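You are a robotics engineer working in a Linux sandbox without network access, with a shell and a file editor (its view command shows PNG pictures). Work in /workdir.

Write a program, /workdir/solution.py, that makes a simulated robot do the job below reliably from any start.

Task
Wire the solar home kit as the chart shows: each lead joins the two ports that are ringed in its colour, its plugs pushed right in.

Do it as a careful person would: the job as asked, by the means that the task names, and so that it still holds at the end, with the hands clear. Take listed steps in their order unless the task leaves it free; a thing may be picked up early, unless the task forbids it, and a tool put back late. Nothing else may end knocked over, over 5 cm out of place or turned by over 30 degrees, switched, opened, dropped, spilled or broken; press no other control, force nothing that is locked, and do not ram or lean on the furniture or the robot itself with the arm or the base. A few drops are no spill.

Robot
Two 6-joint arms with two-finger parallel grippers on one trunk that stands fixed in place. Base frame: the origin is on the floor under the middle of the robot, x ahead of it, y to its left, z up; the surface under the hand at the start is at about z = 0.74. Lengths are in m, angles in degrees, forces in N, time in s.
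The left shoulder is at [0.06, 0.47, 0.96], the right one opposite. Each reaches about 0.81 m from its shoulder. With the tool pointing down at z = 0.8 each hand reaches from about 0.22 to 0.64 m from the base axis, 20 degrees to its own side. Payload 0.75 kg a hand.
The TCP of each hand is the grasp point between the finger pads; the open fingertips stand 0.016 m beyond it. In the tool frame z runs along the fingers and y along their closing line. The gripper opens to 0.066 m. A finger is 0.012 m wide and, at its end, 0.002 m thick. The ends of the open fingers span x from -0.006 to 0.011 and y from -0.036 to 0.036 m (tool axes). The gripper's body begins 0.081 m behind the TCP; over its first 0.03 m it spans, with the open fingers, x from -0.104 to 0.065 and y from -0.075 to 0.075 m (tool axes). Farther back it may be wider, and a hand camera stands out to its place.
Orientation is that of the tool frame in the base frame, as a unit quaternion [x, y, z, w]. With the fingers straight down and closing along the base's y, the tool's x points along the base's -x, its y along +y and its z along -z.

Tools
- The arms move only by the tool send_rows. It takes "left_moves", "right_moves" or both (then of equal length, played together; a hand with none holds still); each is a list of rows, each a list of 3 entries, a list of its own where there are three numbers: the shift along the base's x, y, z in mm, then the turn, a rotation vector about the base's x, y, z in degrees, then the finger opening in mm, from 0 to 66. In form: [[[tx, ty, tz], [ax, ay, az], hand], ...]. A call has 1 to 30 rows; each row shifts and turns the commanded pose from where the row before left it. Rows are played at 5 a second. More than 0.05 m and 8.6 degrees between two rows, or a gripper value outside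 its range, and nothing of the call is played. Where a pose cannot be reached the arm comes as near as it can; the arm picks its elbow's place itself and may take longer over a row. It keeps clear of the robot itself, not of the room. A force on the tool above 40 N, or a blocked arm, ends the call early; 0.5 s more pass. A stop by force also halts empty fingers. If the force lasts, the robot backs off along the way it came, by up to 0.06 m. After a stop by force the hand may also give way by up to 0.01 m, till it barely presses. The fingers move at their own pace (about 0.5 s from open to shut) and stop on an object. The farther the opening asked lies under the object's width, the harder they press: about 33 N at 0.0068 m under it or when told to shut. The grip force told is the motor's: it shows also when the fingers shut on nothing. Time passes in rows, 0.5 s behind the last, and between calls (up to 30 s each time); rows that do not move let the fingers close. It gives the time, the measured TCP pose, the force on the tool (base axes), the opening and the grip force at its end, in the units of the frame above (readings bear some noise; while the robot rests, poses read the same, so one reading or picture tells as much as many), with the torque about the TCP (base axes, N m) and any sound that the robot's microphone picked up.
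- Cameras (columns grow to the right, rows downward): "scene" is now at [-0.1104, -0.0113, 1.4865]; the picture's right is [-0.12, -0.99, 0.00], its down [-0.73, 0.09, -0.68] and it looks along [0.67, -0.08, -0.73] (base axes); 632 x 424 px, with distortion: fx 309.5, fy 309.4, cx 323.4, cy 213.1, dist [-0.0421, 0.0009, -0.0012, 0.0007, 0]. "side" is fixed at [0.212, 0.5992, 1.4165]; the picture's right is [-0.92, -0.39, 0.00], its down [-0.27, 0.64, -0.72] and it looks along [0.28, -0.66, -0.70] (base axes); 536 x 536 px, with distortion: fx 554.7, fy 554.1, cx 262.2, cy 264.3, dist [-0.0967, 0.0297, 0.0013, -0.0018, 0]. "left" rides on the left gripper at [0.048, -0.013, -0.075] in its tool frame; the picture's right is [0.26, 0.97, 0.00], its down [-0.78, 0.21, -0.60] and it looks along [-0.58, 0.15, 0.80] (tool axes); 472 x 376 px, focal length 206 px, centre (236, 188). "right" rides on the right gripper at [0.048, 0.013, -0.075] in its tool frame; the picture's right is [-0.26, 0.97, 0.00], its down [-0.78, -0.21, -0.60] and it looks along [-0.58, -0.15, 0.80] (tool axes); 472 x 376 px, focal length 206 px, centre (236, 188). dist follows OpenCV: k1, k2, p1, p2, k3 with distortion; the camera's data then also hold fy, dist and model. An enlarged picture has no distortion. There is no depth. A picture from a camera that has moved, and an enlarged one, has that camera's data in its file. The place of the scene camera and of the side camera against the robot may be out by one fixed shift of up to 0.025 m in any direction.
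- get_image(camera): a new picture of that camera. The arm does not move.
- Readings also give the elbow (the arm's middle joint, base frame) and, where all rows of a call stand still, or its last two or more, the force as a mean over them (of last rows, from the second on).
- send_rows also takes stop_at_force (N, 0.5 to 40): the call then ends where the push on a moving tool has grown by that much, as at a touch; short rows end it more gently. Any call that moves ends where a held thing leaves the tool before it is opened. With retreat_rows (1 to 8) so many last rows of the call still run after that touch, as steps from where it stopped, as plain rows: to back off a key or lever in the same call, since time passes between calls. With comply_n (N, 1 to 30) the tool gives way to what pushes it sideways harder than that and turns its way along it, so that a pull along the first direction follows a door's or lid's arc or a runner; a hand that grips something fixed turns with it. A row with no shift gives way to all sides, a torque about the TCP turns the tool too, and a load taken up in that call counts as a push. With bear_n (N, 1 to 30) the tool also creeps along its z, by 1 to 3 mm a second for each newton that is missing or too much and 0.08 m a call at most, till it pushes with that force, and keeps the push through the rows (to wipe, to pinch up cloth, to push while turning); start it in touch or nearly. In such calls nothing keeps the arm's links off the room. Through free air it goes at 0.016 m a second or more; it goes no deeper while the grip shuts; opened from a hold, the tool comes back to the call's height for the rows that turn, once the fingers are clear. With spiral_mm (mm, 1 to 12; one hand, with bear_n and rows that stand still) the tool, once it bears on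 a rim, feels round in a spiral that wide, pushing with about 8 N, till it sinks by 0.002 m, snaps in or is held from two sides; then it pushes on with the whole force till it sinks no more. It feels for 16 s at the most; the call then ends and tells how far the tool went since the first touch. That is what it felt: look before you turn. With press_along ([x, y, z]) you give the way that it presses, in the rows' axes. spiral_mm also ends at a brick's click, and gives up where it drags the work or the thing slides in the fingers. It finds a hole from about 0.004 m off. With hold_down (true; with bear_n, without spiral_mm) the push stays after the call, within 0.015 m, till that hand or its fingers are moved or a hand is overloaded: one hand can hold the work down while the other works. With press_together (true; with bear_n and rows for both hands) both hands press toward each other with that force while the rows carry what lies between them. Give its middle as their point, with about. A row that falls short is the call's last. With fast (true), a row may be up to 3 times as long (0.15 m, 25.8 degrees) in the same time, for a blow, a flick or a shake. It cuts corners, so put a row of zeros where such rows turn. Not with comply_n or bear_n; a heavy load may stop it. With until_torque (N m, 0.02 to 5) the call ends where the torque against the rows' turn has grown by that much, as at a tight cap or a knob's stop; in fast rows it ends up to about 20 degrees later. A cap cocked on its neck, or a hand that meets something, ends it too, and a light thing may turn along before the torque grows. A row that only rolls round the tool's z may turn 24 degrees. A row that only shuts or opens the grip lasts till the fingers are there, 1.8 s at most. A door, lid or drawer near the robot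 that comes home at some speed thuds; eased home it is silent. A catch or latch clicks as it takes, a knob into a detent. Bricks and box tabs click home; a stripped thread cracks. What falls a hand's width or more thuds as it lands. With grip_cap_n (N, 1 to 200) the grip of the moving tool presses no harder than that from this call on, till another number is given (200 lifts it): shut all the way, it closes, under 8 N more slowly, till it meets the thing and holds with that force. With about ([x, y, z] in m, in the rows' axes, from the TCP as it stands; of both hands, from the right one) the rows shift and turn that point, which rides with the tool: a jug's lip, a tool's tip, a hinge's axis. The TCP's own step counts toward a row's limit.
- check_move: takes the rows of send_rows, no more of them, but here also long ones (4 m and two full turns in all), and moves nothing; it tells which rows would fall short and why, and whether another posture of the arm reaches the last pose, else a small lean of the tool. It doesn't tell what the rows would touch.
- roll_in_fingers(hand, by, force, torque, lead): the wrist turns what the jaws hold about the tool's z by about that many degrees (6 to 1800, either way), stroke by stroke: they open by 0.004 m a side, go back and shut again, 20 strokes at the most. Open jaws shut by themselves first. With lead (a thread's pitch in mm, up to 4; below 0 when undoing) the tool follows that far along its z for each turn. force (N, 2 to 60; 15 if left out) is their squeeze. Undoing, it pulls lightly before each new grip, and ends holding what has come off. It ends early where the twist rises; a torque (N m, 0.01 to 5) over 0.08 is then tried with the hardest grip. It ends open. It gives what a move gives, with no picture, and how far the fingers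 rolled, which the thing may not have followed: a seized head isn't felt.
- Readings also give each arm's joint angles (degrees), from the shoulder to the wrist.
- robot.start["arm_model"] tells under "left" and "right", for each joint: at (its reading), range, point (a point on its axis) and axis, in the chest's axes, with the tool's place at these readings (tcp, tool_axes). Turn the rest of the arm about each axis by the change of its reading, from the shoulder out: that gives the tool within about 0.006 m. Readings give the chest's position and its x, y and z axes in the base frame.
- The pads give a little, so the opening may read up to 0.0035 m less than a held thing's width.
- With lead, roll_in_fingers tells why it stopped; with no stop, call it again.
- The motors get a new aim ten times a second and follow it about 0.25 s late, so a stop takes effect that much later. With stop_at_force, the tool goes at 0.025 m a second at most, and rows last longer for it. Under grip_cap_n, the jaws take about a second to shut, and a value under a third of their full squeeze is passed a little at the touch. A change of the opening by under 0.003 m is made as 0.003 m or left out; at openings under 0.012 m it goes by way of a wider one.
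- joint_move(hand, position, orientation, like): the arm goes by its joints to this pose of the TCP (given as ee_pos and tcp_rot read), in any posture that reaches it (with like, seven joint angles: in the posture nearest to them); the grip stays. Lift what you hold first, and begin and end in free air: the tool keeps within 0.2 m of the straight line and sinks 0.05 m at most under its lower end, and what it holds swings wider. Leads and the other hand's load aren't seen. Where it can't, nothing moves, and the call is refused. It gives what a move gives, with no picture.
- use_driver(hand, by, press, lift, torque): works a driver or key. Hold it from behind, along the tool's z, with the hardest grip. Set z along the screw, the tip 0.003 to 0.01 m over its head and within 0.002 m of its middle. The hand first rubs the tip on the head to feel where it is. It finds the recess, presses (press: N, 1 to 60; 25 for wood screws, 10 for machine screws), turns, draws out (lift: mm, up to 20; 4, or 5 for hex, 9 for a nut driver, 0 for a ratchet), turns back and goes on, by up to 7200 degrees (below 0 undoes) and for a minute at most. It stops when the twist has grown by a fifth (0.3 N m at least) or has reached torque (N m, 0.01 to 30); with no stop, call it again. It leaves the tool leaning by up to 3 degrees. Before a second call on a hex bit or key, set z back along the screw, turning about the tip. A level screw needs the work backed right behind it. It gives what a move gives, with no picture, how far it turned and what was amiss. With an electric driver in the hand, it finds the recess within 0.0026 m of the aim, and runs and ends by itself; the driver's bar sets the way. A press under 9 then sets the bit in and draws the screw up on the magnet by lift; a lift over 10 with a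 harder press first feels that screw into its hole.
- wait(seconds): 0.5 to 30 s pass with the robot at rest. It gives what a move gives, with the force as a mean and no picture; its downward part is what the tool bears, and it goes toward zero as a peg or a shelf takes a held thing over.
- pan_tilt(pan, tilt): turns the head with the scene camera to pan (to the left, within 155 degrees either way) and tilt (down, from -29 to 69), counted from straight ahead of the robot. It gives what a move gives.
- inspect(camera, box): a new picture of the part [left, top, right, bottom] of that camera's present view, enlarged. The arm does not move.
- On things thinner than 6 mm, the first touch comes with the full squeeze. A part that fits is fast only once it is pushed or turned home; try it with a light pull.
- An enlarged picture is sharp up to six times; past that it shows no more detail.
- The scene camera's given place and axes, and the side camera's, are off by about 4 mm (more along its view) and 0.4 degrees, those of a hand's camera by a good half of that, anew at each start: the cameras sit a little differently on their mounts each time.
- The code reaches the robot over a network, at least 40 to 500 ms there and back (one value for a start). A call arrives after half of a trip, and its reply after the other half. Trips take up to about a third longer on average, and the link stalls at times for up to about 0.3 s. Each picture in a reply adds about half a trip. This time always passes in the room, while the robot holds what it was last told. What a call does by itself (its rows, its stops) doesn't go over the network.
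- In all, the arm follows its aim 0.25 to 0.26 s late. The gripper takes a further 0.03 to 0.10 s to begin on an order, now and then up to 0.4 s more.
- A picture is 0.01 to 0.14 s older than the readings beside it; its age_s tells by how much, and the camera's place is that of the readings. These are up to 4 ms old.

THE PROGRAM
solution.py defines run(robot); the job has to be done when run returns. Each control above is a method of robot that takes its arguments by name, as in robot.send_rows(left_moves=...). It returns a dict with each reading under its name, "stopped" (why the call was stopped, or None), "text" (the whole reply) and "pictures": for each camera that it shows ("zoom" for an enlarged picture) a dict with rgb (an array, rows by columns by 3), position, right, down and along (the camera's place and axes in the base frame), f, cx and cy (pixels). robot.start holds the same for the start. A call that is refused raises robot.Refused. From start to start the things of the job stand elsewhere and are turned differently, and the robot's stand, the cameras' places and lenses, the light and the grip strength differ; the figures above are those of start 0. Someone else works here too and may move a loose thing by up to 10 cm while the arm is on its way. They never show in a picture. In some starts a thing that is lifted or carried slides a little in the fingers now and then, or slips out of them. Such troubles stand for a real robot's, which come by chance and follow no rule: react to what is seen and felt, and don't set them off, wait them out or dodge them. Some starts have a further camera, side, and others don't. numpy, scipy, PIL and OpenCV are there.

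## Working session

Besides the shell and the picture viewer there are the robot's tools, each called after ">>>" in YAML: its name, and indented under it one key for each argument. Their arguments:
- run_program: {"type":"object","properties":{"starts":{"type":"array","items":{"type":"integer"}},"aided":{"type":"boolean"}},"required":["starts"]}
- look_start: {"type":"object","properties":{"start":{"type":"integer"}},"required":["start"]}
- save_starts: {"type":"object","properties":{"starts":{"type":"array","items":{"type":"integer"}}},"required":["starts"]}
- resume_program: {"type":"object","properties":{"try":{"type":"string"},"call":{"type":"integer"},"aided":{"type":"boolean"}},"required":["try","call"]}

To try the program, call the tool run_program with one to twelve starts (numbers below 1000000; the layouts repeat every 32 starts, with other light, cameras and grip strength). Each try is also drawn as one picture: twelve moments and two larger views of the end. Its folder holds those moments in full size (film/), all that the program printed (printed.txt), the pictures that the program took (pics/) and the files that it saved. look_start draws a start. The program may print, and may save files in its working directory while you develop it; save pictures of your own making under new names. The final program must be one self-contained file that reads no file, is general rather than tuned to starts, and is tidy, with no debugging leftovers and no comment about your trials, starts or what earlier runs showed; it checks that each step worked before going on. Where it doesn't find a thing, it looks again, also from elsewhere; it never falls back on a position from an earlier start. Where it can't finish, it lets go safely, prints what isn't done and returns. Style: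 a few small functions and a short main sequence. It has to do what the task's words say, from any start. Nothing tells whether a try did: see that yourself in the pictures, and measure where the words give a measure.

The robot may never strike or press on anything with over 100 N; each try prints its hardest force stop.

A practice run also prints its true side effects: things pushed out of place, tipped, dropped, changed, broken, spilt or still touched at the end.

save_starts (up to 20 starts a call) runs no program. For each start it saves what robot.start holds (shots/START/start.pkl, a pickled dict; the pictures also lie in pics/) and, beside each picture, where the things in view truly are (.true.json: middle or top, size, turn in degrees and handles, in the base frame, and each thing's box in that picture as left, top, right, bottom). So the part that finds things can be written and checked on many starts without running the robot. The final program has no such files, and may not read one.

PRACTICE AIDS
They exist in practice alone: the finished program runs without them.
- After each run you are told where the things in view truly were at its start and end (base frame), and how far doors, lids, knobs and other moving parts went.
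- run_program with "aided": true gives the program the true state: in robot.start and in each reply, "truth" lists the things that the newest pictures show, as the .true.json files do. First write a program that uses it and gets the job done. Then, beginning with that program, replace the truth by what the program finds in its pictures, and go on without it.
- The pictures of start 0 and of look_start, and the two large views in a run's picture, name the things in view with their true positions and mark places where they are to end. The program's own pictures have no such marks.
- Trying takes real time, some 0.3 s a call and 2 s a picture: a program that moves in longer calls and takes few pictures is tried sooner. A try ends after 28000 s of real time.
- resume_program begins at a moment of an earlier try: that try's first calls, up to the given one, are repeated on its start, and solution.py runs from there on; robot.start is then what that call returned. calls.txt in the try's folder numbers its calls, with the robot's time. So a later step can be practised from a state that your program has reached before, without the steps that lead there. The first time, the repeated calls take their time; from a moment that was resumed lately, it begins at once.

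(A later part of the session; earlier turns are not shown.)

```bash
cd /workdir && cat job.py
```

```text
from core import *
from arm import *


# ---------------------------------------------------------------- the scene

# Blocks behind each device's port, in mm: front, back, half width, height.
BLOCKS = {"box": [(0, 60, 89, 61), (95, 300, 900, 400)],
          "yellow": [(0, 65, 54, 66), (25, 65, 54, 90)],
          "red": [(0, 50, 47, 64)],
          "blue": [(0, 50, 27, 58), (6, 42, 17, 97)],
          "green": [(0, 50, 27, 58), (6, 42, 17, 97)],
          "white": [(0, 50, 29, 58)]}
PLUG_BLOCKS = [(-28, 0, 7, 37), (-55, -28, 2, 33)]
DECK_X, DECK_Z = 0.16, 0.9
# In the power box's frame: the bounds of the free table top, and places well within them.
TABLE_FRONT, TABLE_SIDES = -0.245, (-0.36, 0.52)
PLACES = np.array(list(product(range(-195, -100, 15), range(-300, 470, 15), [(LYING_Z - PORT_Z) / MM]))) * MM
ELBOW_ROOM = np.array(list(product(range(-24, 26), range(-14, 15), [0]))) * MM


def photograph(robot):
    """A sharp picture of the whole table top from the head."""
    lens = robot.get_image(camera="scene")["pictures"]["scene"]
    middle = apply(inv(camera_pose(lens)), np.array([0.4, 0, TABLE]))
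    step = np.array(lens["rgb"].shape[1::-1]) / 1450 * middle[2]
    tiles = [enlarge(robot, "scene", lens, middle + np.r_[step * [i, j] * 0.96, 0], step[1] / 2)
             for i in (-1, 0, 1) for j in (-0.5, 0.5)]
    picture = stitch(tiles)
    return View(picture, camera_pose(picture))


def find_ports(view, colour):
    rings = find_rings(view, colour)
    if len(rings) < 2:
        raise Trouble(f"a {colour} port is not seen")
    return rings


class Kit:
    """The kit as the head camera sees it. A port goes by (colour, 1 for left or -1 for right); its x points inward."""

    def __init__(self, robot, pan):
        self.robot, self.hands, self.history, self.failures, self.pulls = robot, [], [], [], 0
        robot.pan_tilt(pan=pan, tilt=52)
        view = photograph(robot)
        middle = min(product(find_ports(view, "blue"), find_ports(view, "red")), key=lambda pair: distance(*pair))[0]
        box, seen = view.fit(ring_outline(BOX_PLACES), middle, (30, 30, 30, 0.4, 0.4, 10), (3, 3, 2, 1.5, 1, 0.7, 0.5))
        if seen < 0.5:
            raise Trouble("the power box is not seen")
        view.pose = self.camera = raised(view.pose, PORT_Z - box[2, 3])
        self.box = frame(np.r_[box[:2, 3], PORT_Z], heading(box))
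        self.ports, self.devices = {}, {"box": self.box}
        for colour in COLOURS:
            inner = self.box @ frame((0, BOX_PLACES[colour], 0))
            outer = self.devices[colour] = max(find_ports(view, colour), key=lambda ring: distance(ring, inner))
            self.ports[colour, 1], self.ports[colour, -1] = sorted((inner, outer), key=lambda port: -port[1, 3])
        self.inserted, self.loose, self.cords, self.others = {}, {}, {}, {}
        self.home_depth = dict.fromkeys(self.ports, np.inf)
        self.seated, self.pinned, self.clearance = set(), set(COLOURS), None
        log("box", self.box[:3, 3] * 1e3)

    def survey(self):
        """Looks how plugs and cords lie. A plug is seated if it has snapped in and is as deep as it has been since."""
        view = photograph(self.robot)
        view.pose = self.camera
        found = {key: find_inserted(view, key[0], port) for key, port in self.ports.items()}
        self.inserted = {key: plug for key, plug in found.items() if plug is not None}
        depths = {key: BODY / 2 - distance(plug, self.ports[key]) for key, plug in self.inserted.items()}
        self.home_depth.update({key: max(depth, self.home_depth[key]) for key, depth in depths.items()})
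        self.seated = {key for key, depth in depths.items() if depth > self.home_depth[key] - 1.1 * MM}
        self.trace_cords(view)
        self.loose = {colour: [] for colour in COLOURS}
        log("in", *["%s%d:%.1f" % (k[0][0], k[1], (inv(self.ports[k]) @ p)[0, 3] * 1e3 + 14) for k, p in self.inserted.items()])
        self.spot_plugs(view)
        note(view, "scene")

    def trace_cords(self, view):
        """Maps the cords. A loose lead that touches a plugged one is pinned, unless it has just been laid on top."""
        cords = self.cords = {colour: find_cord(view, colour, self.in_front) for colour in COLOURS}
        self.others = {colour: sum(cords.values()) > cords[colour] for colour in COLOURS}
        plugged = np.any([cords[colour] & bool(self.anchors(colour)) for colour in COLOURS], 0)
        self.clearance = cv2.distanceTransform(np.uint8(~plugged), cv2.DIST_L2, 3) * MM
        laid = {colour for colour in self.history[-1:] if colour not in self.pinned or self.pulls > 1}
        self.pinned = {colour for colour in set(COLOURS) - laid
                       if not self.anchors(colour) and np.sum(self.clearance[cords[colour]] < 6 * MM) > 8}
        log("pinned", *self.pinned)

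    def spot_plugs(self, view):
        """Adds the likeliest loose plugs in the view, up to two plugs of a colour."""
        for colour, plugs in self.loose.items():
            known = [plug for key, plug in self.inserted.items() if key[0] == colour]
            found = find_plugs(view, colour, self.in_front) if len(known + plugs) < 2 else ()
            for _, plug in sorted(found, key=lambda pair: 0.3 * len(self.failed_at(pair[1])) - pair[0]):
                rays = [unit(other[:3, 3] - view.pose[:3, 3]) for other in known + plugs]
                if len(rays) < 2 and all(norm(np.cross(plug[:3, 3] - view.pose[:3, 3], ray)) > 0.015 for ray in rays):
                    plugs.append(plug)
        log("loose", *["%s:%d,%d,%d,c%.1f" % (c[0], p[0, 3] * 1e3, p[1, 3] * 1e3, heading(p), self.clutter(c, p)) for c, l in self.loose.items() for p in l])

    def record(self, job, worked):
        """Notes a job, and how often in a row its lead has been pulled."""
        self.pulls = self.pulls * (self.history[-1:] == [job.colour]) + (worked and job.key is None)
        self.history.append(job.colour)
        if not worked:
            self.failures.append(job)

    def failed_at(self, plug):
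        """The jobs that have failed on a plug that lay like this one."""
        return [job for job in self.failures if distance(job.plug @ NOSE, plug @ NOSE) < 0.015]

    def in_front(self, points):
        """Which points lie on the table, in front of the devices."""
        before = np.all([apply(inv(device), points)[..., 0] < -3 * MM for device in self.devices.values()], 0)
        x, y, _ = np.moveaxis(apply(inv(self.box), points), -1, 0)
        return (before | (x < -0.1)) & (x > TABLE_FRONT) & (TABLE_SIDES[0] < y) & (y < TABLE_SIDES[1])

    def room(self, points):
        """How far each point is from the devices, the seated plugs, the chart and the robot's deck."""
        distances = [norm(np.maximum(points[..., ::2] - [DECK_X, DECK_Z], 0), axis=-1)]
        things = [(self.devices[name], blocks) for name, blocks in BLOCKS.items()]
        for pose, blocks in things + [(self.ports[key], PLUG_BLOCKS) for key in self.seated]:
            x, y, _ = np.moveaxis(apply(inv(pose), points), -1, 0)
            for front, back, half, height in np.multiply(blocks, MM):
                beyond = np.array([np.maximum(front - x, x - back), abs(y) - half, points[..., 2] - TABLE - height])
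                distances.append(norm(np.maximum(beyond, 0), axis=0) + np.minimum(beyond.max(0), 0))
        return np.min(distances, 0)

    def clutter(self, colour, plug):
        """How much other leads are in the way at that plug; a cord across it counts about 4."""
        return 50 * read_plan(self.others[colour], apply(plug, ELBOW_ROOM)).mean()

    def anchors(self, colour):
        return [port for key, port in self.ports.items() if key[0] == colour and key in self.inserted]

    def undone(self, colours=COLOURS):
        return [key for key in self.ports if key[0] in colours and key not in self.seated]


def look_about(kit, hand):
    """Looks with the hand's camera for the plugs that the head camera has missed."""
    for y in (0.3, 0.08):
        spot = np.array([kit.box[0, 3] - 0.13, y * hand.outward, TABLE])
        hand.move(frame(spot + [-0.12, 0, 0.18]) @ pointing(0), 0.04)
        kit.spot_plugs(hand.look(spot, 0.14))


# ---------------------------------------------------------------- planning

# A job takes a plug to its port or, for a stage, to a spot on the table. Without a port it pulls the lead free.
# The fingers are tilted along the plug and lean across it. For a tug they take the cord, so far behind the plug.
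Job = namedtuple("Job", "cost colour plug hand tilt lean key staged end_lean spot behind",
                 defaults=(None, True, 0, None, 0))
# A plug is first drawn back: out of its port, or from under a cord that lies across its pin.
DRAWN = frame((-0.022, 0, 0.002))
# A straight lead, in the frame of one of its plugs.
TRAIL = np.linspace(0, -0.36, 25)[:, None] * [1, 0, 0]


def hand_points(opening):
    """Points on the fingers, the rail, the camera and the housing, in the fingertips' frame."""
    rows = [(5 + 0.33 * up, opening / 2 + min(2 + 0.47 * up, 25), up) for up in (0, 10, 20, 30, 45, 60, 80)]
    fingers = [(x * i, y * j, -up) for x, y, up in rows for i in (-1, 1) for j in (-1, 0, 1)]
    rail = product((-25, 25), np.linspace(-75, 75, 7), (-97, -127))
    camera = product((40, 65), (-25, 25), (-80, -105))
    housing = product((-104, -60, 30), (-25, 25), (-115, -165))
    return np.array([*fingers, *rail, *camera, *housing]) * MM


def grasp(tilt, lean=0):
    """The fingertips' pose in the frame of a plug."""
    return frame((2 * MM, 0, -1.5 * MM), roll=lean) @ pointing(tilt)


def ajar(colour):
    """The opening that leaves a little room on either side of a plug, in mm."""
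    return WIDTH[colour] / MM + 9


def strain(kit, hand, colour, poses):
    """How near these poses bring the arm to its limits and the hand to other things; infinite if too near."""
    room = kit.room(np.array([apply(pose, hand_points(ajar(colour))) for pose in poses])).min()
    if room < 2 * MM:
        return np.inf
    joints = [BENT]
    for pose in poses:
        joints.append(hand.solve(pose, joints[-1]))
        if joints[-1] is None:
            return np.inf
    slack = np.minimum(joints[1:] - LOWEST, HIGHEST - joints[1:]).min()
    return max(0, 10 - slack) / 3 + max(0, 10 - room / MM) / 4


def best_lean(most, cost):
    best = (np.inf, 0)
    for lean in sorted(range(-most, most + 1, 8), key=abs):
        if abs(lean) / 8 < best[0]:
            best = min(best, (abs(lean) / 8 + cost(lean), lean))
    return best


def ways_to_take(kit, colour, plug):
    def at_plug(lean):
        hold, drawn = level(plug) @ grasp(tilt, lean), level(plug) @ DRAWN @ grasp(tilt, lean)
        return strain(kit, hand, colour, [hold, hold @ frame((0, 0, -0.05)), drawn, raised(drawn, 0.05)])

    for tilt, hand in product((20, 30, 40, 10, 0, -15, -30), kit.hands):
        cost, lean = best_lean(24, at_plug)
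        cost += abs(tilt - 24) / 10 + kit.clutter(colour, plug)
        cost += sum(2 + 2 * (job.tilt == tilt) for job in kit.failed_at(plug))
        if cost < np.inf:
            yield Job(cost, colour, plug, hand, tilt, lean)


def twists(job, goal):
    """Whether the wrist goes the long way round to bring the plug there, which would twist the cord."""
    ends = [job.hand.solve(level(job.plug) @ grasp(job.tilt, job.lean)), job.hand.solve(goal @ grasp(job.tilt))]
    turns = [joints[0] - joints[3] * np.cos(np.radians(joints[4])) - joints[5] for joints in ends if joints is not None]
    return np.ptp(turns) > 190


def to_port(kit, job, key):
    """The job, ending at that port."""
    def at_port(lean):
        hold = port @ frame((-BODY / 2, 0, 0), roll=lean) @ grasp(job.tilt)
        poses = [hold, hold @ frame((0, 0, -0.04)), frame(port[:3, :3] @ [-0.05, 0, 0.03]) @ hold]
        return strain(kit, job.hand, job.colour, poses)

    port = kit.ports[key]
    cost, lean = best_lean(0 if job.colour == "white" else 24, at_port) if job.tilt > 0 else (np.inf, 0)
    cost += 10 * twists(job, port @ frame(roll=lean)) + max(0, 20 - job.tilt) / 10
    return job._replace(cost=job.cost + cost, key=key, staged=False, end_lean=lean)


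def other_end(kit, job):
    """Where the cord of that plug leads to: a port, the other plug or, if that is hidden, the cord's farthest part."""
    ends = [apply(port, np.array([-0.05, 0, 0])) for port in kit.anchors(job.colour)]
    ends += [plug[:3, 3] for plug in kit.loose[job.colour] if plug is not job.plug]
    if ends:
        return ends[0]
    cord = np.r_[CELLS[kit.cords[job.colour]] + [0, 0, LYING_Z], apply(job.plug, TRAIL[:5])]
    spans = norm(cord - job.plug[:3, 3], axis=1)
    return cord[np.argmax(spans * (spans < norm(TRAIL[-1])))]


def beginning(kit, job, key):
    """What it costs to begin a lead with that plug and port. Each plug belongs on its own side; the cord should trail."""
    if kit.anchors(job.colour):
        return 0
    astray = (job.plug[1, 3] - other_end(kit, job)[1]) * key[1] < -0.05
    backward = max(0, -apply(inv(job.plug), kit.ports[key][:3, 3])[0])
    return 30 * backward + 20 * astray + 20 * (job.colour in kit.pinned)


def jobs_for(kit, colour):
    """All ways to get on with that lead."""
    takes = [take for plug in kit.loose[colour] for take in ways_to_take(kit, colour, plug)]
    if colour in kit.pinned:
        for take in takes:
            straight = pointing_away(other_end(kit, take), take.plug[:3, 3])
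            awkward = 20 * (straight[1, 0] < 0) + 12 * twists(take, straight) + 8 * (take.hand.side == "right")
            yield take._replace(cost=take.cost + awkward)
    crowded = any(kit.failed_at(plug) and kit.clutter(colour, plug) > 6 for plug in kit.loose[colour])
    if kit.anchors(colour) and kit.loose[colour] and (crowded or not takes):
        yield from tugs_for(kit, colour)
    for key in kit.undone([colour]):
        if key in kit.inserted:
            yield from (to_port(kit, take, key) for take in ways_to_take(kit, colour, kit.inserted[key]))
            continue
        for take in takes:
            cost = take.cost + beginning(kit, take, key)
            yield to_port(kit, take._replace(cost=cost), key)
            yield take._replace(cost=cost + 7, key=key)


def pointing_away(start, place):
    """The level pose at that place that points away from start."""
    return frame(place, np.degrees(np.arctan2(*(place - start)[1::-1])))


def tugs_for(kit, colour):
    """Ways to take a lead by its cord, to draw into the open a plug that is not found or cannot be taken."""
    cord, anchors = CELLS[kit.cords[colour]] + [0, 0, LYING_Z], kit.anchors(colour)
    wanted, start = (kit.loose[colour] + [kit.box])[0], (anchors + kit.loose[colour] + [kit.box])[0]
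    for point, key in product(cord[::50], kit.undone([colour])[:1]):
        piece = cord[norm(cord - point, axis=1) < 0.015]
        middle = piece.mean(0)
        _, spreads, (along, _, _) = np.linalg.svd(piece - middle, full_matrices=False)
        if spreads[1] < spreads[0] / 4 and all(norm(middle - port[:3, 3]) > 0.12 for port in anchors):
< truncated lines 289-325 >
... [hold, raised(hold, 0.05)]) < 3 and not (job.key and twists(job, spot))

    if not job.staged:
        return job
    spots = sorted((parking_spots if job.key else pulling_spots)(kit, job), key=lambda pair: pair[0])
    for spot in islice(filter(handy, (spot for _, spot in spots)), 40):
        if not job.key or leads_on(kit, job.key, spot):
            log("  spot", (inv(kit.box) @ spot)[:2, 3] * 1e3, round(heading(spot)))
            return job._replace(spot=spot)
    return None


def first_feasible(kit, jobs):
    return next(filter(None, (with_spot(kit, job) for job in jobs)), None)


def choose(kit, offers):
    """The next job: a lead that is begun comes first, then those for the right side, nearest to the devices first."""
    def rank(colour):
        begun = kit.anchors(colour) or kit.history[-1:] == [colour]
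        depth = np.mean([kit.box[0, 3] - plug[0, 3] for plug in kit.loose[colour]] or 1)
        setbacks = kit.history.count(colour) // 7 + sum(len(kit.failed_at(plug)) for plug in kit.loose[colour]) // 3
        return (0 if begun else depth + 0.2 * (kit.devices[colour][1, 3] > kit.box[1, 3])) + 0.2 * setbacks

    colours = sorted((colour for colour in COLOURS if kit.history.count(colour) < 15), key=rank)
    jobs = (job for colour in colours for job in sorted(offers(kit, colour), key=lambda job: job.cost))
    return first_feasible(kit, (job for job in jobs if job.cost < 40))


# ---------------------------------------------------------------- handling

TOUCH = 6


class Load:
    """A plug in the fingers."""

    def __init__(self, hand, colour, held):
        self.hand, self.colour, self.held = hand, colour, held

    @property
    def on_side(self):
        return self.hand.read("opening") < WIDTH[self.colour] - 1.65 * MM

    @property
    def fits(self):
        """Whether the plug is held fit to be plugged in: not by its edges, nor a USB plug on its side."""
        return self.hand.read("opening") < WIDTH[self.colour] - 0.2 * MM and not (self.on_side and self.colour == "white")

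    @property
    def pose(self):
        return self.hand.pose @ self.held

    def move(self, goal, stride):
        self.hand.move(goal @ inv(self.held), stride)

    def sight(self):
        """Looks how the plug sits in the fingers. Gives the view."""
        guess, outline = self.pose, plug_outline(self.colour, self.on_side)
        view = self.hand.look(apply(guess, np.array([0.012, 0, 0])), 0.036)
        pitched = [guess @ frame(pitch=pitch) for pitch in range(-18, 19, 3)]
        found = view.search(outline, pitched, grid(7 * MM, 0.7 * MM)[:, [0, 2, 1]] @ guess[:3, :3].T, 0.7 * MM)[0]
        sigma = (3, 0.5, 1.5, 4 if self.colour == "white" else 0.5, 5, 1)
        kept, slid = [view.fit(outline, start, sigma, (1.5, 1, 0.7, 0.5, 0.5), guess) for start in (guess, found)]
        found, seen = slid if slid[1] > kept[1] + 0.03 else kept
        note(view, "held", seen=seen, at=unscrew(inv(guess) @ found))
        if seen < 0.4:
            raise Trouble(f"the {self.colour} plug is not seen in the fingers")
        self.held = inv(self.hand.pose) @ found
        return view


def sight_plug(hand, colour, guess, reach):
    """The pose of a plug that is not held, as the hand's camera sees it. Its cord may keep it rolled or tipped."""
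    def best_fit(yaw):
        fits = [view.fit(outline, start @ frame((0, 0, 0), yaw, pitch, roll), (10, 10, 5, 10, 10, 10))
                for pitch, roll in product((0, 20, -20), (0, 90, 45, -45))]
        return max(fits, key=lambda fit: fit[1] - 0.1 * abs(fit[0][2, 0]))

    view, outline = hand.look(guess[:3, 3], reach + 0.03), plug_outline(colour)
    start = view.search(outline, [level(guess) @ frame(yaw=yaw) for yaw in range(-16, 17, 4)], grid(reach, 1.2 * MM))[0]
    (_, reversed_seen), (found, seen) = best_fit(180), best_fit(0)
    note(view, "plug", rev=reversed_seen, seen=seen, at=unscrew(inv(level(guess)) @ found), z=found[2, 3] * 1e3)
    if seen < max(0.48, reversed_seen - 0.02):
        raise Trouble(f"the {colour} plug does not lie as it seemed to")
    ray, sunk = found[:3, 3] - view.pose[:3, 3], max(0, LYING_Z - MM - found[2, 3])
    return frame(ray * sunk / ray[2]) @ found


def sight_port(view, colour, guess, reach):
    outline = ring_outline({colour: 0})
    found = view.search(outline, [guess], view.across(guess, reach, 0.7 * MM), MM)[0]
    found, seen = view.fit(outline, found, (3, 3, 3, 0.01, 0.2, 0.2), (1.5, 1, 0.7, 0.5), guess)
    note(view, "port", seen=seen, at=unscrew(inv(guess) @ found))
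    return found if seen > 0.2 else guess


def close_in(job):
    """Brings the open fingers over the plug by sight. Gives the plug's pose."""
    hand, plug, hold = job.hand, job.plug, grasp(job.tilt, job.lean)
    hand.opening = ajar(job.colour) + 11
    hover = level(plug) @ hold @ frame((0, 0, -0.05))
    for height in (0.07, 0.035):
        if hand.reaches(raised(hover, height)):
            hand.move(raised(hover, height), 0.04)
            break
    for back, reach in ((0.05, 0.015), (0.027, 0.004), (0.015, 0.004)):
        hand.move(level(plug) @ hold @ frame((0, 0, -back)))
        plug = sight_plug(hand, job.colour, plug, reach)
        hand.opening = ajar(job.colour)
    return plug


def lower(hand, hold):
    """Takes the open fingers down to their hold, and eases off if they come to stand on something."""
    lag = hand.lag
    hand.move(hold, 0.006)
    log("  down", fmt(unscrew(inv(hold) @ hand.pose)), hand.read("contact_force"))
    if hand.read("contact_force")[2] < TOUCH and distance(hand.pose, hold) > 1.5 * MM:
        hand.nudge(hand.pose[:3, 3], gap(hand.pose, hold)[:3])
        log("  down", fmt(unscrew(inv(hold) @ hand.pose)), hand.read("contact_force"))
    if hand.read("contact_force")[2] > TOUCH:
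        hand.relax(lag)
    if distance(hand.pose, hold) > 6 * MM:
        raise Trouble("something keeps the fingers off the plug")


def pick(job, clutter):
    """Takes the plug and lifts it. The fingers shut gently first; if they feel a cord too, they try higher up."""
    hand, plug, lean = job.hand, close_in(job), abs(job.lean)
    for rise in (0, 1.5, 3)[int(clutter > 1.5):]:
        hand.grip(ajar(job.colour) - (5 - lean / 12) * (clutter > 6))
        lower(hand, raised(level(plug) @ grasp(job.tilt, job.lean), (rise + lean / 12) * MM))
        alone = hand.grip(0, 5) < WIDTH[job.colour] + (0.8 + lean / 12) * MM
        log("  felt", hand.read("opening"), hand.read("grasp_force"), hand.read("contact_force"), round(clutter, 1))
        if alone:
            break
    if not (alone and hand.grip(0) > HEIGHT - 2 * MM):
        log("  shut", hand.read("opening"), hand.read("grasp_force"))
        hand.grip(ajar(job.colour))
        raise Trouble(f"the fingers have not closed on the {job.colour} plug alone")
    log("  shut", hand.read("opening"), hand.read("grasp_force"))
    x, _, z = (inv(hand.pose) @ plug)[:3, 3]
    load = Load(hand, job.colour, frame((x, 0, z)) @ inv(pointing(job.tilt)))
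    load.move(load.pose @ DRAWN, 0.006)
    load.move(raised(load.pose, 0.05), 0.02)
    load.sight()
    return load


def line_up(load, port, lean, gaps):
    """Brings the pin in front of the hole by sight. Gives the port's pose."""
    for away in gaps:
        goal, nose = port @ frame((-away * MM, 0, 0), roll=lean), load.pose @ NOSE
        if away > 12 or norm(gap(nose, goal)[3:]) > np.radians(3):
            load.move(goal @ inv(NOSE), 0.01)
        else:
            load.hand.nudge(nose[:3, 3], gap(nose, goal)[:3])
        port = sight_port(load.sight(), load.colour, port, 0.006 if away > 10 else 0.002)
        miss = unscrew(inv(port @ frame(roll=lean)) @ load.pose @ NOSE)
        log("  gap", away, fmt(miss))
        if away < 3 and norm(miss[1:3]) < 0.8 * MM and norm(miss[3:]) < np.radians(3):
            break
    if norm(miss[1:3]) > 2.5 * MM:
        raise Trouble(f"the {load.colour} plug does not line up with its port")
    return port


def push(load, port):
    """Pushes along the port's axis, harder and harder, while the hand is kept on it. True when the plug snaps in."""
    hand, nose, lag = load.hand, load.held @ NOSE, load.hand.lag
    pin = (hand.pose @ nose)[:3, 3]
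    hand.nudge(pin, apply(port, np.array([2.5 * MM, 0, 0])) - pin)
    log("  push", 0, fmt(unscrew(inv(port) @ hand.pose @ nose)), hand.read("contact_force"), False)
    lead, snapped = hand.aim - hand.joints, False
    for force in range(3, 33, 3):
        depth, *aside = (inv(port) @ hand.pose @ nose)[:3, 3]
        here, ahead = [hand.solve(port @ frame((depth + step, 0, 0)) @ inv(nose), hand.joints) for step in (0, MM / 2)]
        stuck, astray = force > 12 and depth < (force - 9) / 4 * MM, force > 3 and norm(aside) > 3 * MM
        if ahead is None or here is None or stuck or astray or depth > PIN + 4 * MM:
            break
        lead += 0.6 * (here - hand.joints)
        going = hand.press(ahead + lead, (hand.pose @ nose)[:3, 3], port[:3, 0] * force)
        snapped = "snap" in hand.reply["text"]
        log("  push", force, fmt(unscrew(inv(port) @ hand.pose @ nose)), hand.read("contact_force"), snapped)
        if snapped or not going:
            break
    hand.relax(lag)
    return snapped or "snap" in hand.reply["text"]


def plug_in(load, port, lean):
    """True when the plug has snapped in. One that has jammed in the port is left there, to be taken afresh."""
    load.move(port @ frame((-0.064, 0, 0.03), roll=lean), 0.02)
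    load.sight()
    for first in [(24, 14)] + 5 * [(13,)]:
        port = line_up(load, port, lean, first + (8, 4.5, 2.5, 2, 2, 2))
        if push(load, port @ frame(roll=lean)):
            return True
        load.sight()
        log("NB unsnapped", fmt(unscrew(inv(port) @ load.pose @ NOSE)))
        if (inv(port) @ load.pose @ NOSE)[0, 3] > 6 * MM:
            return False
    raise Trouble(f"the {load.colour} plug does not go in")


def carry(kit, job):
    """Does the job; but a plug that is not held fit for its port is only laid down, so that it falls flat."""
    load = pick(job, kit.clutter(job.colour, job.plug))
    if job.key and not load.fits:
        log("NB not flat", job.hand.read("opening"))
        leans = (40, -40) if load.on_side else (0,)
        job = first_feasible(kit, [job._replace(staged=True, end_lean=lean) for lean in leans])
        if job is None:
            raise Trouble(f"there is no room to lay the {load.colour} plug flat")
    if job.staged:
        for height in (0.05, 3 * MM):
            load.move(raised(job.spot, height) @ frame(roll=job.end_lean), 0.015)
    else:
        kit.home_depth[job.key] = np.inf
        if plug_in(load, kit.ports[job.key], job.end_lean):
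            kit.home_depth[job.key] = -MM


def tug(job):
    """Takes a lead by its cord, so lightly that a snagged cord slips, and draws it to the job's spot."""
    hand, hold = job.hand, grasp(job.tilt, job.lean)
    hand.opening = ajar(job.colour)
    for height in (0.1, 0.02):
        hand.move(raised(job.plug, height) @ hold)
    lower(hand, raised(job.plug, -3.5 * MM) @ hold)
    if not MM < hand.grip(0, 7) < 8 * MM:
        raise Trouble(f"the fingers have not closed on the {job.colour} cord alone")
    log("  cord", hand.read("opening"), hand.pose[2, 3])
    goal = job.spot @ frame((-job.behind, 0, 4 * MM))
    for pose in (raised(job.plug, 0.03), raised(goal, 0.03), goal):
        hand.move(pose @ hold, 0.015)


def put_down(kit, hand):
    """Takes what is still held away from the devices and down to the table, so lightly that a jammed plug slips."""
    if hand.opening == 0 and hand.read("opening") > 8 * MM and hand.pose[2, 3] > TABLE + 0.015:
        pose, nearest = hand.pose, min(kit.ports.values(), key=lambda port: distance(port, hand.pose))
        hand.grip(0, 7)
        if distance(nearest, pose) < 0.07:
            pose = frame(-0.05 * nearest[:3, 0]) @ pose
            hand.move(pose, 0.005)
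        hand.move(raised(pose, TABLE + 8 * MM - pose[2, 3]), 0.01)


def let_go(hand, opening):
    """Opens the fingers and draws them back along their own line."""
    if hand.pose[2, 3] < TABLE + 0.12:
        hand.grip(opening)
        for _ in range(2):
            hand.move(hand.pose @ frame((0, 0, -0.02)), 0.01)


def leave(hand):
    """Rises clear of the kit and parks."""
    for back in (0.02, 0.05, 0.1):
        clear = frame((-back, 0, TABLE + 0.14 - hand.pose[2, 3])) @ hand.pose
        if hand.pose[2, 3] < TABLE + 0.12 and hand.reaches(clear):
            hand.move(clear)
    hand.move(frame((0.22, 0.52 * hand.outward, 1.0)) @ pointing(0), 0.04)


def attempt(robot, step, *arguments):
    """Gives what the step gives, or True, and None if it meets with trouble."""
    try:
        return step(*arguments) or True
    except (Trouble, robot.Refused) as trouble:
        log("TROUBLE", step.__name__, trouble)
        print(trouble)
        return None


def withdraw(hand):
    return any(attempt(hand.robot, leave, hand) for _ in range(4))


def get_ready(kit, hand):
    calibrated = any(attempt(kit.robot, calibrate, hand, kit.box) for _ in range(2))
    return withdraw(hand) and calibrated


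def next_job(kit):
    """From a fresh look. If that gives no job the hands' cameras look too, and at last a cord is tugged."""
    kit.survey()
    job = choose(kit, jobs_for)
    if job or not kit.undone():
        return job
    for hand in kit.hands:
        attempt(kit.robot, look_about, kit, hand)
        withdraw(hand)
    return choose(kit, jobs_for) or choose(kit, tugs_for)


def perform(kit, job):
    """Does one job and lets go. True if the hand gets clear of the kit."""
    log("JOB", job.colour, job.hand.side, job.tilt, job.lean, "tug" if job.behind else "pull" if job.key is None else "%s %d %d" % ("spot" if job.staged else "port", (inv(kit.box) @ kit.ports[job.key])[1, 3] * 1e3, job.end_lean), "c%.1f" % job.cost)
    worked = attempt(kit.robot, tug, job) if job.behind else attempt(kit.robot, carry, kit, job)
    kit.record(job, bool(worked))
    if not worked:
        attempt(kit.robot, put_down, kit, job.hand)
    attempt(kit.robot, let_go, job.hand, ajar(job.colour))
    return withdraw(job.hand)


def run(robot):
    hands = [Hand(robot, side) for side in ("left", "right")]
    for hand in hands:
        withdraw(hand)
    kit = next(filter(None, (attempt(robot, Kit, robot, pan) for pan in (0, 12, -12, 0))), None)
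    if kit is None:
        print("Not done: the ports were not found, so no lead is plugged in.")
        return
    kit.hands = [hand for hand in hands if get_ready(kit, hand)]
    while (job := next_job(kit)) and len(kit.failures) <= 20:
        if not perform(kit, job):
            print(f"Not done: the {job.hand.side} hand does not get clear of the kit.")
            break
    for colour, side in kit.undone():
        print(f"Not done: the {'left' if side > 0 else 'right'} {colour} port has no plug right in.")
```

```bash
cd /workdir && sed -n 275,335p job.py
```

```text
def pointing_away(start, place):
    """The level pose at that place that points away from start."""
    return frame(place, np.degrees(np.arctan2(*(place - start)[1::-1])))


def tugs_for(kit, colour):
    """Ways to take a lead by its cord, to draw into the open a plug that is not found or cannot be taken."""
    cord, anchors = CELLS[kit.cords[colour]] + [0, 0, LYING_Z], kit.anchors(colour)
    wanted, start = (kit.loose[colour] + [kit.box])[0], (anchors + kit.loose[colour] + [kit.box])[0]
    for point, key in product(cord[::50], kit.undone([colour])[:1]):
        piece = cord[norm(cord - point, axis=1) < 0.015]
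        middle = piece.mean(0)
        _, spreads, (along, _, _) = np.linalg.svd(piece - middle, full_matrices=False)
        if spreads[1] < spreads[0] / 4 and all(norm(middle - port[:3, 3]) > 0.12 for port in anchors):
            pose = pointing_away(middle - along * (along @ (middle - start[:3, 3])), middle)
            behind = max(0.03, distance(pose, wanted))
            for take in ways_to_take(kit, colour, pose):
                yield take._replace(cost=take.cost + abs(take.lean) + 50 * behind, key=key, behind=min(behind, 0.12))


def pulling_spots(kit, job):
    """Spots to pull the plug to so that its lead comes out from under the plugged cords, with their costs."""
    end = other_end(kit, job)
    for place in apply(kit.box, PLACES):
        spot, gain = pointing_away(end, place), norm(place - end) - norm(job.plug[:3, 3] - end)
        if gain > 0.04 and kit.room(apply(spot, TRAIL)).min() > 0.015:
            nearness = np.maximum(0, 0.05 - read_plan(kit.clearance, apply(spot, TRAIL))).sum()
            clutter = kit.clutter(job.colour, spot) + kit.clutter(job.colour, spot @ frame(TRAIL[-2]))
            yield 120 * nearness + clutter / 2 + 20 * norm(place - job.plug[:3, 3]), spot


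def parking_spots(kit, job):
    """Spots to lay the plug down between the arms, clear of other leads, its cord trailing, with their costs."""
    end, reach = other_end(kit, job), 0.25 if kit.anchors(job.colour) else 0.6
    for place, swerve in product(apply(kit.box, PLACES), (0, -45, 45)):
        way = norm(place - apply(job.plug, np.array([job.behind, 0, 0])))
        if 0.1 < norm(place - end) < reach and way > 0.04:
            spot = pointing_away(end, place) @ frame(yaw=swerve)
            yield kit.clutter(job.colour, spot) + 10 * abs(place[1]) + 3 * way + abs(swerve) / 45, spot


def leads_on(kit, key, spot):
    """Whether a hand can take a plug from that spot to that port."""
    return any(to_port(kit, take, key).cost < 5 + kit.clutter(key[0], spot) for take in ways_to_take(kit, key[0], spot))


def with_spot(kit, job):
    """The job with the best spot that its hand can serve, if it needs one, or None."""
    def handy(spot):
        hold = spot @ frame((-job.behind, 0, 0), roll=job.end_lean) @ grasp(job.tilt)
        return strain(kit, job.hand, job.colour, [hold, raised(hold, 0.05)]) < 3 and not (job.key and twists(job, spot))

    if not job.staged:
        return job
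    spots = sorted((parking_spots if job.key else pulling_spots)(kit, job), key=lambda pair: pair[0])
    for spot in islice(filter(handy, (spot for _, spot in spots)), 40):
        if not job.key or leads_on(kit, job.key, spot):
            log("  spot", (inv(kit.box) @ spot)[:2, 3] * 1e3, round(heading(spot)))
            return job._replace(spot=spot)
    return None
```

```bash
cd /workdir && cat core.py
```

```text
from collections import namedtuple
from itertools import islice, product

import cv2
import numpy as np
from numpy.linalg import inv, norm
from scipy.ndimage import map_coordinates
from scipy.optimize import least_squares
from scipy.spatial.transform import Rotation

MM = 0.001
COLOURS = ("yellow", "red", "blue", "green", "white")
TABLE = 0.74
PORT_Z = TABLE + 32 * MM
LYING_Z = TABLE + 6 * MM
PITCH = 33 * MM
RING = (10 * MM, 13.1 * MM)
BODY, PIN, HEIGHT, CORNER = 28 * MM, 10 * MM, 12 * MM, 3 * MM
RELIEF = (4.2 * MM, 2.7 * MM)
TONGUE = np.array([21, 5.5, 2.25]) * MM
ROUND = np.linspace(0, 2 * np.pi, 40, endpoint=False) + 0.05
CELLS = np.moveaxis(np.mgrid[150:700, -600:600, 0:1], 0, -1)[:, :, 0] * MM
# Lines across the way of the cord behind a plug, in the plug's frame.
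TAIL = MM * np.array([[(-back, share * (back - 24), 0) for share in np.linspace(-0.7, 0.7, 15)]
                      for back in range(28, 48, 2)])
WIDTH = {colour: (16 if colour == "white" else 13) * MM for colour in COLOURS}


# ---------------------------------------------------------------- geometry

def frame(pos=(0, 0, 0), yaw=0, pitch=0, roll=0):
    pose = np.eye(4)
    pose[:3, :3] = Rotation.from_euler("ZYX", [yaw, pitch, roll], degrees=True).as_matrix()
    pose[:3, 3] = pos
    return pose


NOSE = frame((BODY / 2 + PIN, 0, 0))


def screw(motion):
    pose = np.eye(4)
    pose[:3, :3] = cv2.Rodrigues(np.array(motion[3:], float))[0]
    pose[:3, 3] = motion[:3]
    return pose


def unscrew(pose):
    return np.r_[pose[:3, 3], Rotation.from_matrix(pose[:3, :3]).as_rotvec()]


def gap(pose, goal):
    """Shift and turn (base axes) that lead from pose to goal."""
    return np.r_[goal[:3, 3] - pose[:3, 3], Rotation.from_matrix(goal[:3, :3] @ pose[:3, :3].T).as_rotvec()]


def apply(pose, points):
    return points @ pose[:3, :3].T + pose[:3, 3]


def unit(vectors):
    return vectors / norm(vectors, axis=-1, keepdims=True)


def heading(pose):
    return np.degrees(np.arctan2(pose[1, 0], pose[0, 0]))


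def level(pose):
    return frame(pose[:3, 3], heading(pose))


def distance(pose, other):
    return norm(pose[:3, 3] - other[:3, 3])


def raised(pose, height):
    return frame((0, 0, height)) @ pose


# ---------------------------------------------------------------- outlines
# An outline is a list of (colour, points, normals) in the thing's own frame, as seen from an eye.

def edge(eye, start, end, outward, count):
    points = np.linspace(start, end, count)
    normals = unit(np.cross(np.subtract(end, start), points - eye))
    return points, normals * np.sign(normals @ outward)[:, None]


def joined(colour, edges):
    return colour, np.concatenate([e[0] for e in edges]), np.concatenate([e[1] for e in edges])


def plug_outline(colour, on_side=False):
    """The rounded body, less what its strain relief hides, and the strain relief."""
    core = np.array([BODY, HEIGHT, WIDTH[colour]] if on_side else [BODY, WIDTH[colour], HEIGHT]) / 2 - CORNER

    def outline(eye):
        edges = []
        for i, j, k in ((0, 1, 2), (1, 2, 0), (2, 0, 1)):
            for a, b in ((1, 1), (1, -1), (-1, 1), (-1, -1)):
                if (eye[j] * a > core[j]) != (eye[k] * b > core[k]):
                    side = np.eye(3)[j] * a + np.eye(3)[k] * b
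                    half = np.eye(3)[i] * core[i]
                    points, normals = edge(eye, side * core - half, side * core + half, side, 24 if i == 0 else 12)
                    edges.append((points + CORNER * normals, normals))
        first = unit(np.cross([1, 0, 0], eye))
        normals = np.c_[np.cos(ROUND), np.sin(ROUND)] @ [first, np.cross(unit(eye), first)]
        rays = unit(np.sign(normals) * core - eye)
        normals = unit(normals - rays * (rays * normals).sum(1, keepdims=True))
        edges.append((np.sign(normals) * core + CORNER * normals, normals))
        _, points, normals = joined(colour, edges)
        hidden = (normals[:, 0] < -0.4) & (abs(points @ first) < RELIEF[0] + 0.5 * MM)
        edges = [(points[~hidden], normals[~hidden])]
        for side in (first, -first):
            start, end = [[-BODY / 2 - back * MM, 0, 0] + side * np.interp(back, (0, 10), RELIEF) for back in (5, 9)]
            edges.append(edge(eye, start, end, side, 6))
        if colour == "white" and eye[0] < 0 and not on_side:
            edges.append(edge(eye, TONGUE * [1, -1, 1], TONGUE, [1, 0, 0], 12))
        return [joined(colour, edges)]
    return outline


def ring_outline(places):
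    """Rings in the plane x = 0; places maps each colour to its y."""
    radial = np.c_[0 * ROUND, np.cos(ROUND), np.sin(ROUND)]

    def outline(eye):
        parts = []
        for colour, y in places.items():
            edges = []
            for radius, sign in zip(RING, (-1, 1)):
                points = radial * radius + [0, y, 0]
                normals = unit(np.cross(np.cross([1, 0, 0], radial), points - eye))
                edges.append((points, normals * sign * np.sign((normals * radial).sum(1))[:, None]))
            parts.append(joined("flat " + colour, edges))
        return parts
    return outline


def finger_outline(opening):
    def outline(eye):
        edges = []
        for s in (-1, 1):
            rear, front = np.array([[4.85 * MM, s * opening / 2, 0], [-4.85 * MM, s * opening / 2, 0]])
            outer = rear + [0, s * 1.8 * MM, 0]
            edges += [edge(eye, rear, front, [0, -s, 0], 20),
                      edge(eye, outer, outer + np.array([1.9, s * 4.7, -10]) * MM, [1, 0, 0], 20),
                      edge(eye, front, front + np.array([-2, 0, -10]) * MM, [0, -s, 0], 20)]
        return [joined("black", edges)]
    return outline


BOX_PLACES = {colour: (2 - k) * PITCH for k, colour in enumerate(COLOURS)}


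# ---------------------------------------------------------------- pictures

def camera_pose(picture):
    pose = frame(picture["position"])
    pose[:3, :3] = Rotation.from_matrix(np.c_[picture["right"], picture["down"], picture["along"]]).as_matrix()
    return pose


def likeness(rgb, paint):
    """A map that steps up by about one from the background to that paint. Shade counts only for "flat" paints."""
    colour, flat = paint.split()[-1], paint.startswith("flat")
    r, g, b = cv2.GaussianBlur(rgb.astype(np.float32), (0, 0), 0.8).transpose(2, 0, 1)
    top = np.maximum(np.maximum(r, g), b)
    if colour == "white":
        least = np.minimum(np.minimum(r, g), b)
        warmth = np.log((r + 20) / (b + 20)) + np.clip((least - 190) / 150, 0, 0.2)
        return least / 120 if flat else 0.9 * np.log(least + 20) + 3 * np.minimum(warmth - np.median(warmth), 0.1)
    if colour == "black":
        return -np.log(top + 20)
    excess = {"red": lambda: (r - g - 2 * np.maximum(0, g - b)) / 0.55,
              "blue": lambda: (b - (np.maximum(r, g) + r) / 2) / 0.45,
              "green": lambda: (g - np.maximum(r, b)) / 0.4,
              "yellow": lambda: (np.minimum(r, g) - b - 3 * np.maximum(0, 0.78 * r - g)) / 0.55}[colour]()
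    return np.maximum(excess / (120 if flat else top + 40), 0)


class View:
    """An undistorted picture with the pose of its camera."""

    def __init__(self, picture, pose):
        self.rgb, self.f, self.pose = picture["rgb"], picture["f"], pose
        self.centre = np.array([picture["cx"], picture["cy"]]) - 0.5
        self.maps = {}

    def project(self, points):
        seen = apply(inv(self.pose), points)
        return seen[..., :2] / seen[..., 2:] * self.f + self.centre

    def sample(self, colour, points):
        if colour not in self.maps:
            self.maps[colour] = likeness(self.rgb, colour)
        pixels = self.project(points)
        return map_coordinates(self.maps[colour], [pixels[..., 1], pixels[..., 0]], order=1, cval=np.nan)

    def eye(self, pose):
        return apply(inv(pose), self.pose[:3, 3])

    def contrast(self, colour, points, offsets):
        return np.nan_to_num(self.sample(colour, points - offsets) - self.sample(colour, points + offsets))

    def search(self, outline, poses, shifts, blur=1.5 * MM):
        """Of all poses with all shifts (base axes), the one whose outline shows best, and its score."""
        best = (-np.inf, None)
        for pose in poses:
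            steps = [self.contrast(colour, apply(pose, points[::2]) + shifts[:, None],
                                   normals[::2] @ pose[:3, :3].T * blur)
                     for colour, points, normals in outline(self.eye(pose))]
            scores = np.clip(np.concatenate(steps, 1) / 0.4, -1, 1).mean(1)
            if scores.max() > best[0]:
                best = (scores.max(), frame(shifts[scores.argmax()]) @ pose)
        return best[1], best[0]

    def across(self, pose, reach, step):
        """A grid of shifts at right angles to the line of sight."""
        ray = unit(pose[:3, 3] - self.pose[:3, 3])
        first = unit(np.cross(ray, self.pose[:3, 0]))
        return grid(reach, step)[:, :2] @ np.array([first, np.cross(ray, first)])

    def edges(self, part, pose, reach, pixel):
        """How far the picture's edges lie from the outline's points along their normals; NaN where none is."""
        colour, points, normals = part
        steps = np.arange(-reach - pixel, reach + 1.01 * pixel, pixel / 2)
        normals = (normals @ pose[:3, :3].T)[:, None]
        drop = self.contrast(colour, apply(pose, points)[:, None] + normals * steps[:, None],
                             normals * max(1.2 * pixel, 0.25 * MM))
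        before, middle, after = drop[:, :-2], drop[:, 1:-1], drop[:, 2:]
        peaks = (middle >= before) & (middle > after) & (middle > 0.1)
        merit = peaks * np.sqrt(abs(middle)) * (1 - 0.5 * (steps[1:-1] / steps[-1]) ** 2)
        at = np.arange(len(points)), merit.argmax(1)
        fine = pixel / 4 * (after - before)[at] / np.maximum((2 * middle - before - after)[at], 1e-6)
        return np.where(peaks[at], steps[1:-1][at[1]] + fine, np.nan)

    def fit(self, outline, pose, sigma, reaches=(2, 1.5, 1, 0.7, 0.5), prior=None):
        """Draws the outline onto the picture's edges. Gives the pose and the share of the outline that is seen.

        sigma tells how far the pose may lie from the prior: three shifts in mm, three turns in degrees, own axes.
        """
        prior, swell = pose if prior is None else prior, 0
        pixel = norm(self.eye(pose)) / self.f
        firmness = np.diag(np.r_[np.multiply(sigma[:3], MM), np.radians(sigma[3:]), pixel / 4] ** -2)
        for reach in np.multiply(reaches, MM):
            parts = [(colour, points + swell * normals, normals) for colour, points, normals in outline(self.eye(pose))]
            offsets = np.concatenate([self.edges(part, pose, reach, pixel) for part in parts])
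            found = np.isfinite(offsets)
            slopes = np.concatenate([np.c_[n, np.cross(p, n), np.ones(len(p))] for _, p, n in parts])[found]
            pull, motion = firmness @ np.r_[unscrew(inv(pose) @ prior), -swell], np.zeros(7)
            for width in np.array([1, 0.7, 0.5, 0.35, 0.25]) * reach + pixel / 4:
                misses = offsets[found] - slopes @ motion
                weighted = slopes.T / ((1 + (misses / width) ** 2) * (0.3 * MM + pixel / 2)) ** 2
                motion = np.linalg.solve(weighted @ slopes + firmness, weighted @ offsets[found] + pull)
            self.last = (pose, parts, offsets, found, abs(misses) < 0.25 * MM + pixel / 2, swell)
            pose, swell = pose @ screw(motion[:6]), swell + motion[6]
        return pose, np.sum(abs(misses) < 0.25 * MM + pixel / 2) / len(offsets)


def grid(reach, step):
    ticks = np.arange(-round(reach / step), round(reach / step) + 1) * step
    return np.array([(x, y, 0) for x in ticks for y in ticks])


def stitch(tiles):
    """One picture from enlarged pictures of the same camera."""
    f = tiles[0]["f"]
    corners = np.array([(np.array([[0, 0], t["rgb"].shape[1::-1]]) - [t["cx"], t["cy"]]) * f / t["f"] for t in tiles])
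    low, high = corners[:, 0].min(0), corners[:, 1].max(0)
    size = tuple((high - low).astype(int))
    rgb = np.zeros((size[1], size[0], 3), np.uint8)
    for tile, corner in zip(tiles, corners):
        scale = f / tile["f"]
        warp = np.c_[np.eye(2) * scale, corner[0] - low + (scale - 1) / 2]
        cv2.warpAffine(tile["rgb"], warp, size, rgb, borderMode=cv2.BORDER_TRANSPARENT)
    return dict(tiles[0], rgb=rgb, cx=-low[0], cy=-low[1])


def plan_view(view, colour, z):
    """The colour's map on a level plane, one cell to a millimetre, and the cells' places."""
    places = CELLS + [0, 0, z]
    values = view.sample(colour, places).astype(np.float32)
    return np.nan_to_num(values - np.nanmedian(values)), places


def read_plan(values, points):
    return map_coordinates(values, np.moveaxis((points - CELLS[0, 0])[..., :2] / MM, -1, 0), order=0)


def standing_out(values):
    """How far the values rise over those round them."""
    levels = np.clip(100 + 100 * values, 0, 255).astype(np.uint8)
    return cv2.subtract(levels, cv2.medianBlur(levels, 51)).astype(np.float32) / 100


def find_cord(view, colour, allowed):
    """The cells of the plan where that colour shows, less specks."""
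    values, places = plan_view(view, colour, LYING_Z)
    cells = (standing_out(values) > 0.33) & allowed(places)
    _, pieces, sizes, _ = cv2.connectedComponentsWithStats(np.uint8(cells), connectivity=4)
    return cells & (sizes[pieces, cv2.CC_STAT_AREA] > 130)


def summits(values, places, floor, count):
    tops = (values == cv2.dilate(values, np.ones((21, 21)))) & (values > floor)
    return places[tops][np.argsort(-values[tops])[:count]]


def disc(size):
    return cv2.getStructuringElement(cv2.MORPH_ELLIPSE, (size, size))


def find_rings(view, colour):
    values, places = plan_view(view, "flat " + colour, PORT_Z)
    hollows = cv2.GaussianBlur(cv2.morphologyEx(values, cv2.MORPH_BLACKHAT, disc(23)), (0, 0), 4)
    outline, rings = ring_outline({colour: 0}), []
    for place in summits(hollows, places, 0.15, 25):
        pose, score = view.search(outline, [frame(place, yaw) for yaw in range(-60, 61, 15)], grid(4 * MM, MM))
        if score > 0.35:
            pose, seen = view.fit(outline, pose, (5, 5, 0.01, 0.01, 0.01, 15))
            if seen > 0.65 and all(distance(pose, other) > 0.02 for _, other in rings):
                rings.append((seen + score, pose))
    return [pose for _, pose in sorted(rings, key=lambda ring: -ring[0])[:2]]


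def find_plugs(view, colour, allowed):
    """Poses in which plugs of that colour may lie on the table, each with its merit."""
    values, places = plan_view(view, colour, LYING_Z)
    values = standing_out(values)
    blobs = cv2.morphologyEx(values, cv2.MORPH_OPEN, disc(7))
    outline, plugs = plug_outline(colour), []
    for place in summits(cv2.GaussianBlur(blobs, (0, 0), 5) * allowed(places), places, 0.12, 12):
        found, score = view.search(outline, [frame(place, yaw) for yaw in range(0, 360, 10)], grid(6 * MM, 1.5 * MM))
        for turn in (0, 180) if score > 0.4 else ():
            pose, seen = view.fit(outline, found @ frame(yaw=turn), (5, 5, 0.01, 3, 3, 10))
            paint = np.median(read_plan(values, apply(pose, grid(4 * MM, MM) * [2.5, 1, 1])))
            if seen > 0.4 and paint > 0.35:
                cord = np.minimum(read_plan(values, apply(pose, TAIL)).max(1) / paint, 1).mean()
                plugs.append((seen + score + cord, pose))
    return plugs


def find_inserted(view, colour, port):
    """The pose of the plug that sticks in that port, or None."""
    homes = [port @ frame((-BODY / 2, 0, 0), roll=roll) for roll in range(-30, 31, 15)]
    pose, score = view.search(plug_outline(colour), homes, np.arange(-10, 2)[:, None] * MM * port[:3, 0])
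    return view.fit(plug_outline(colour), pose, (5, 1, 0.01, 10, 1, 2))[0] if score > 0.45 else None
```

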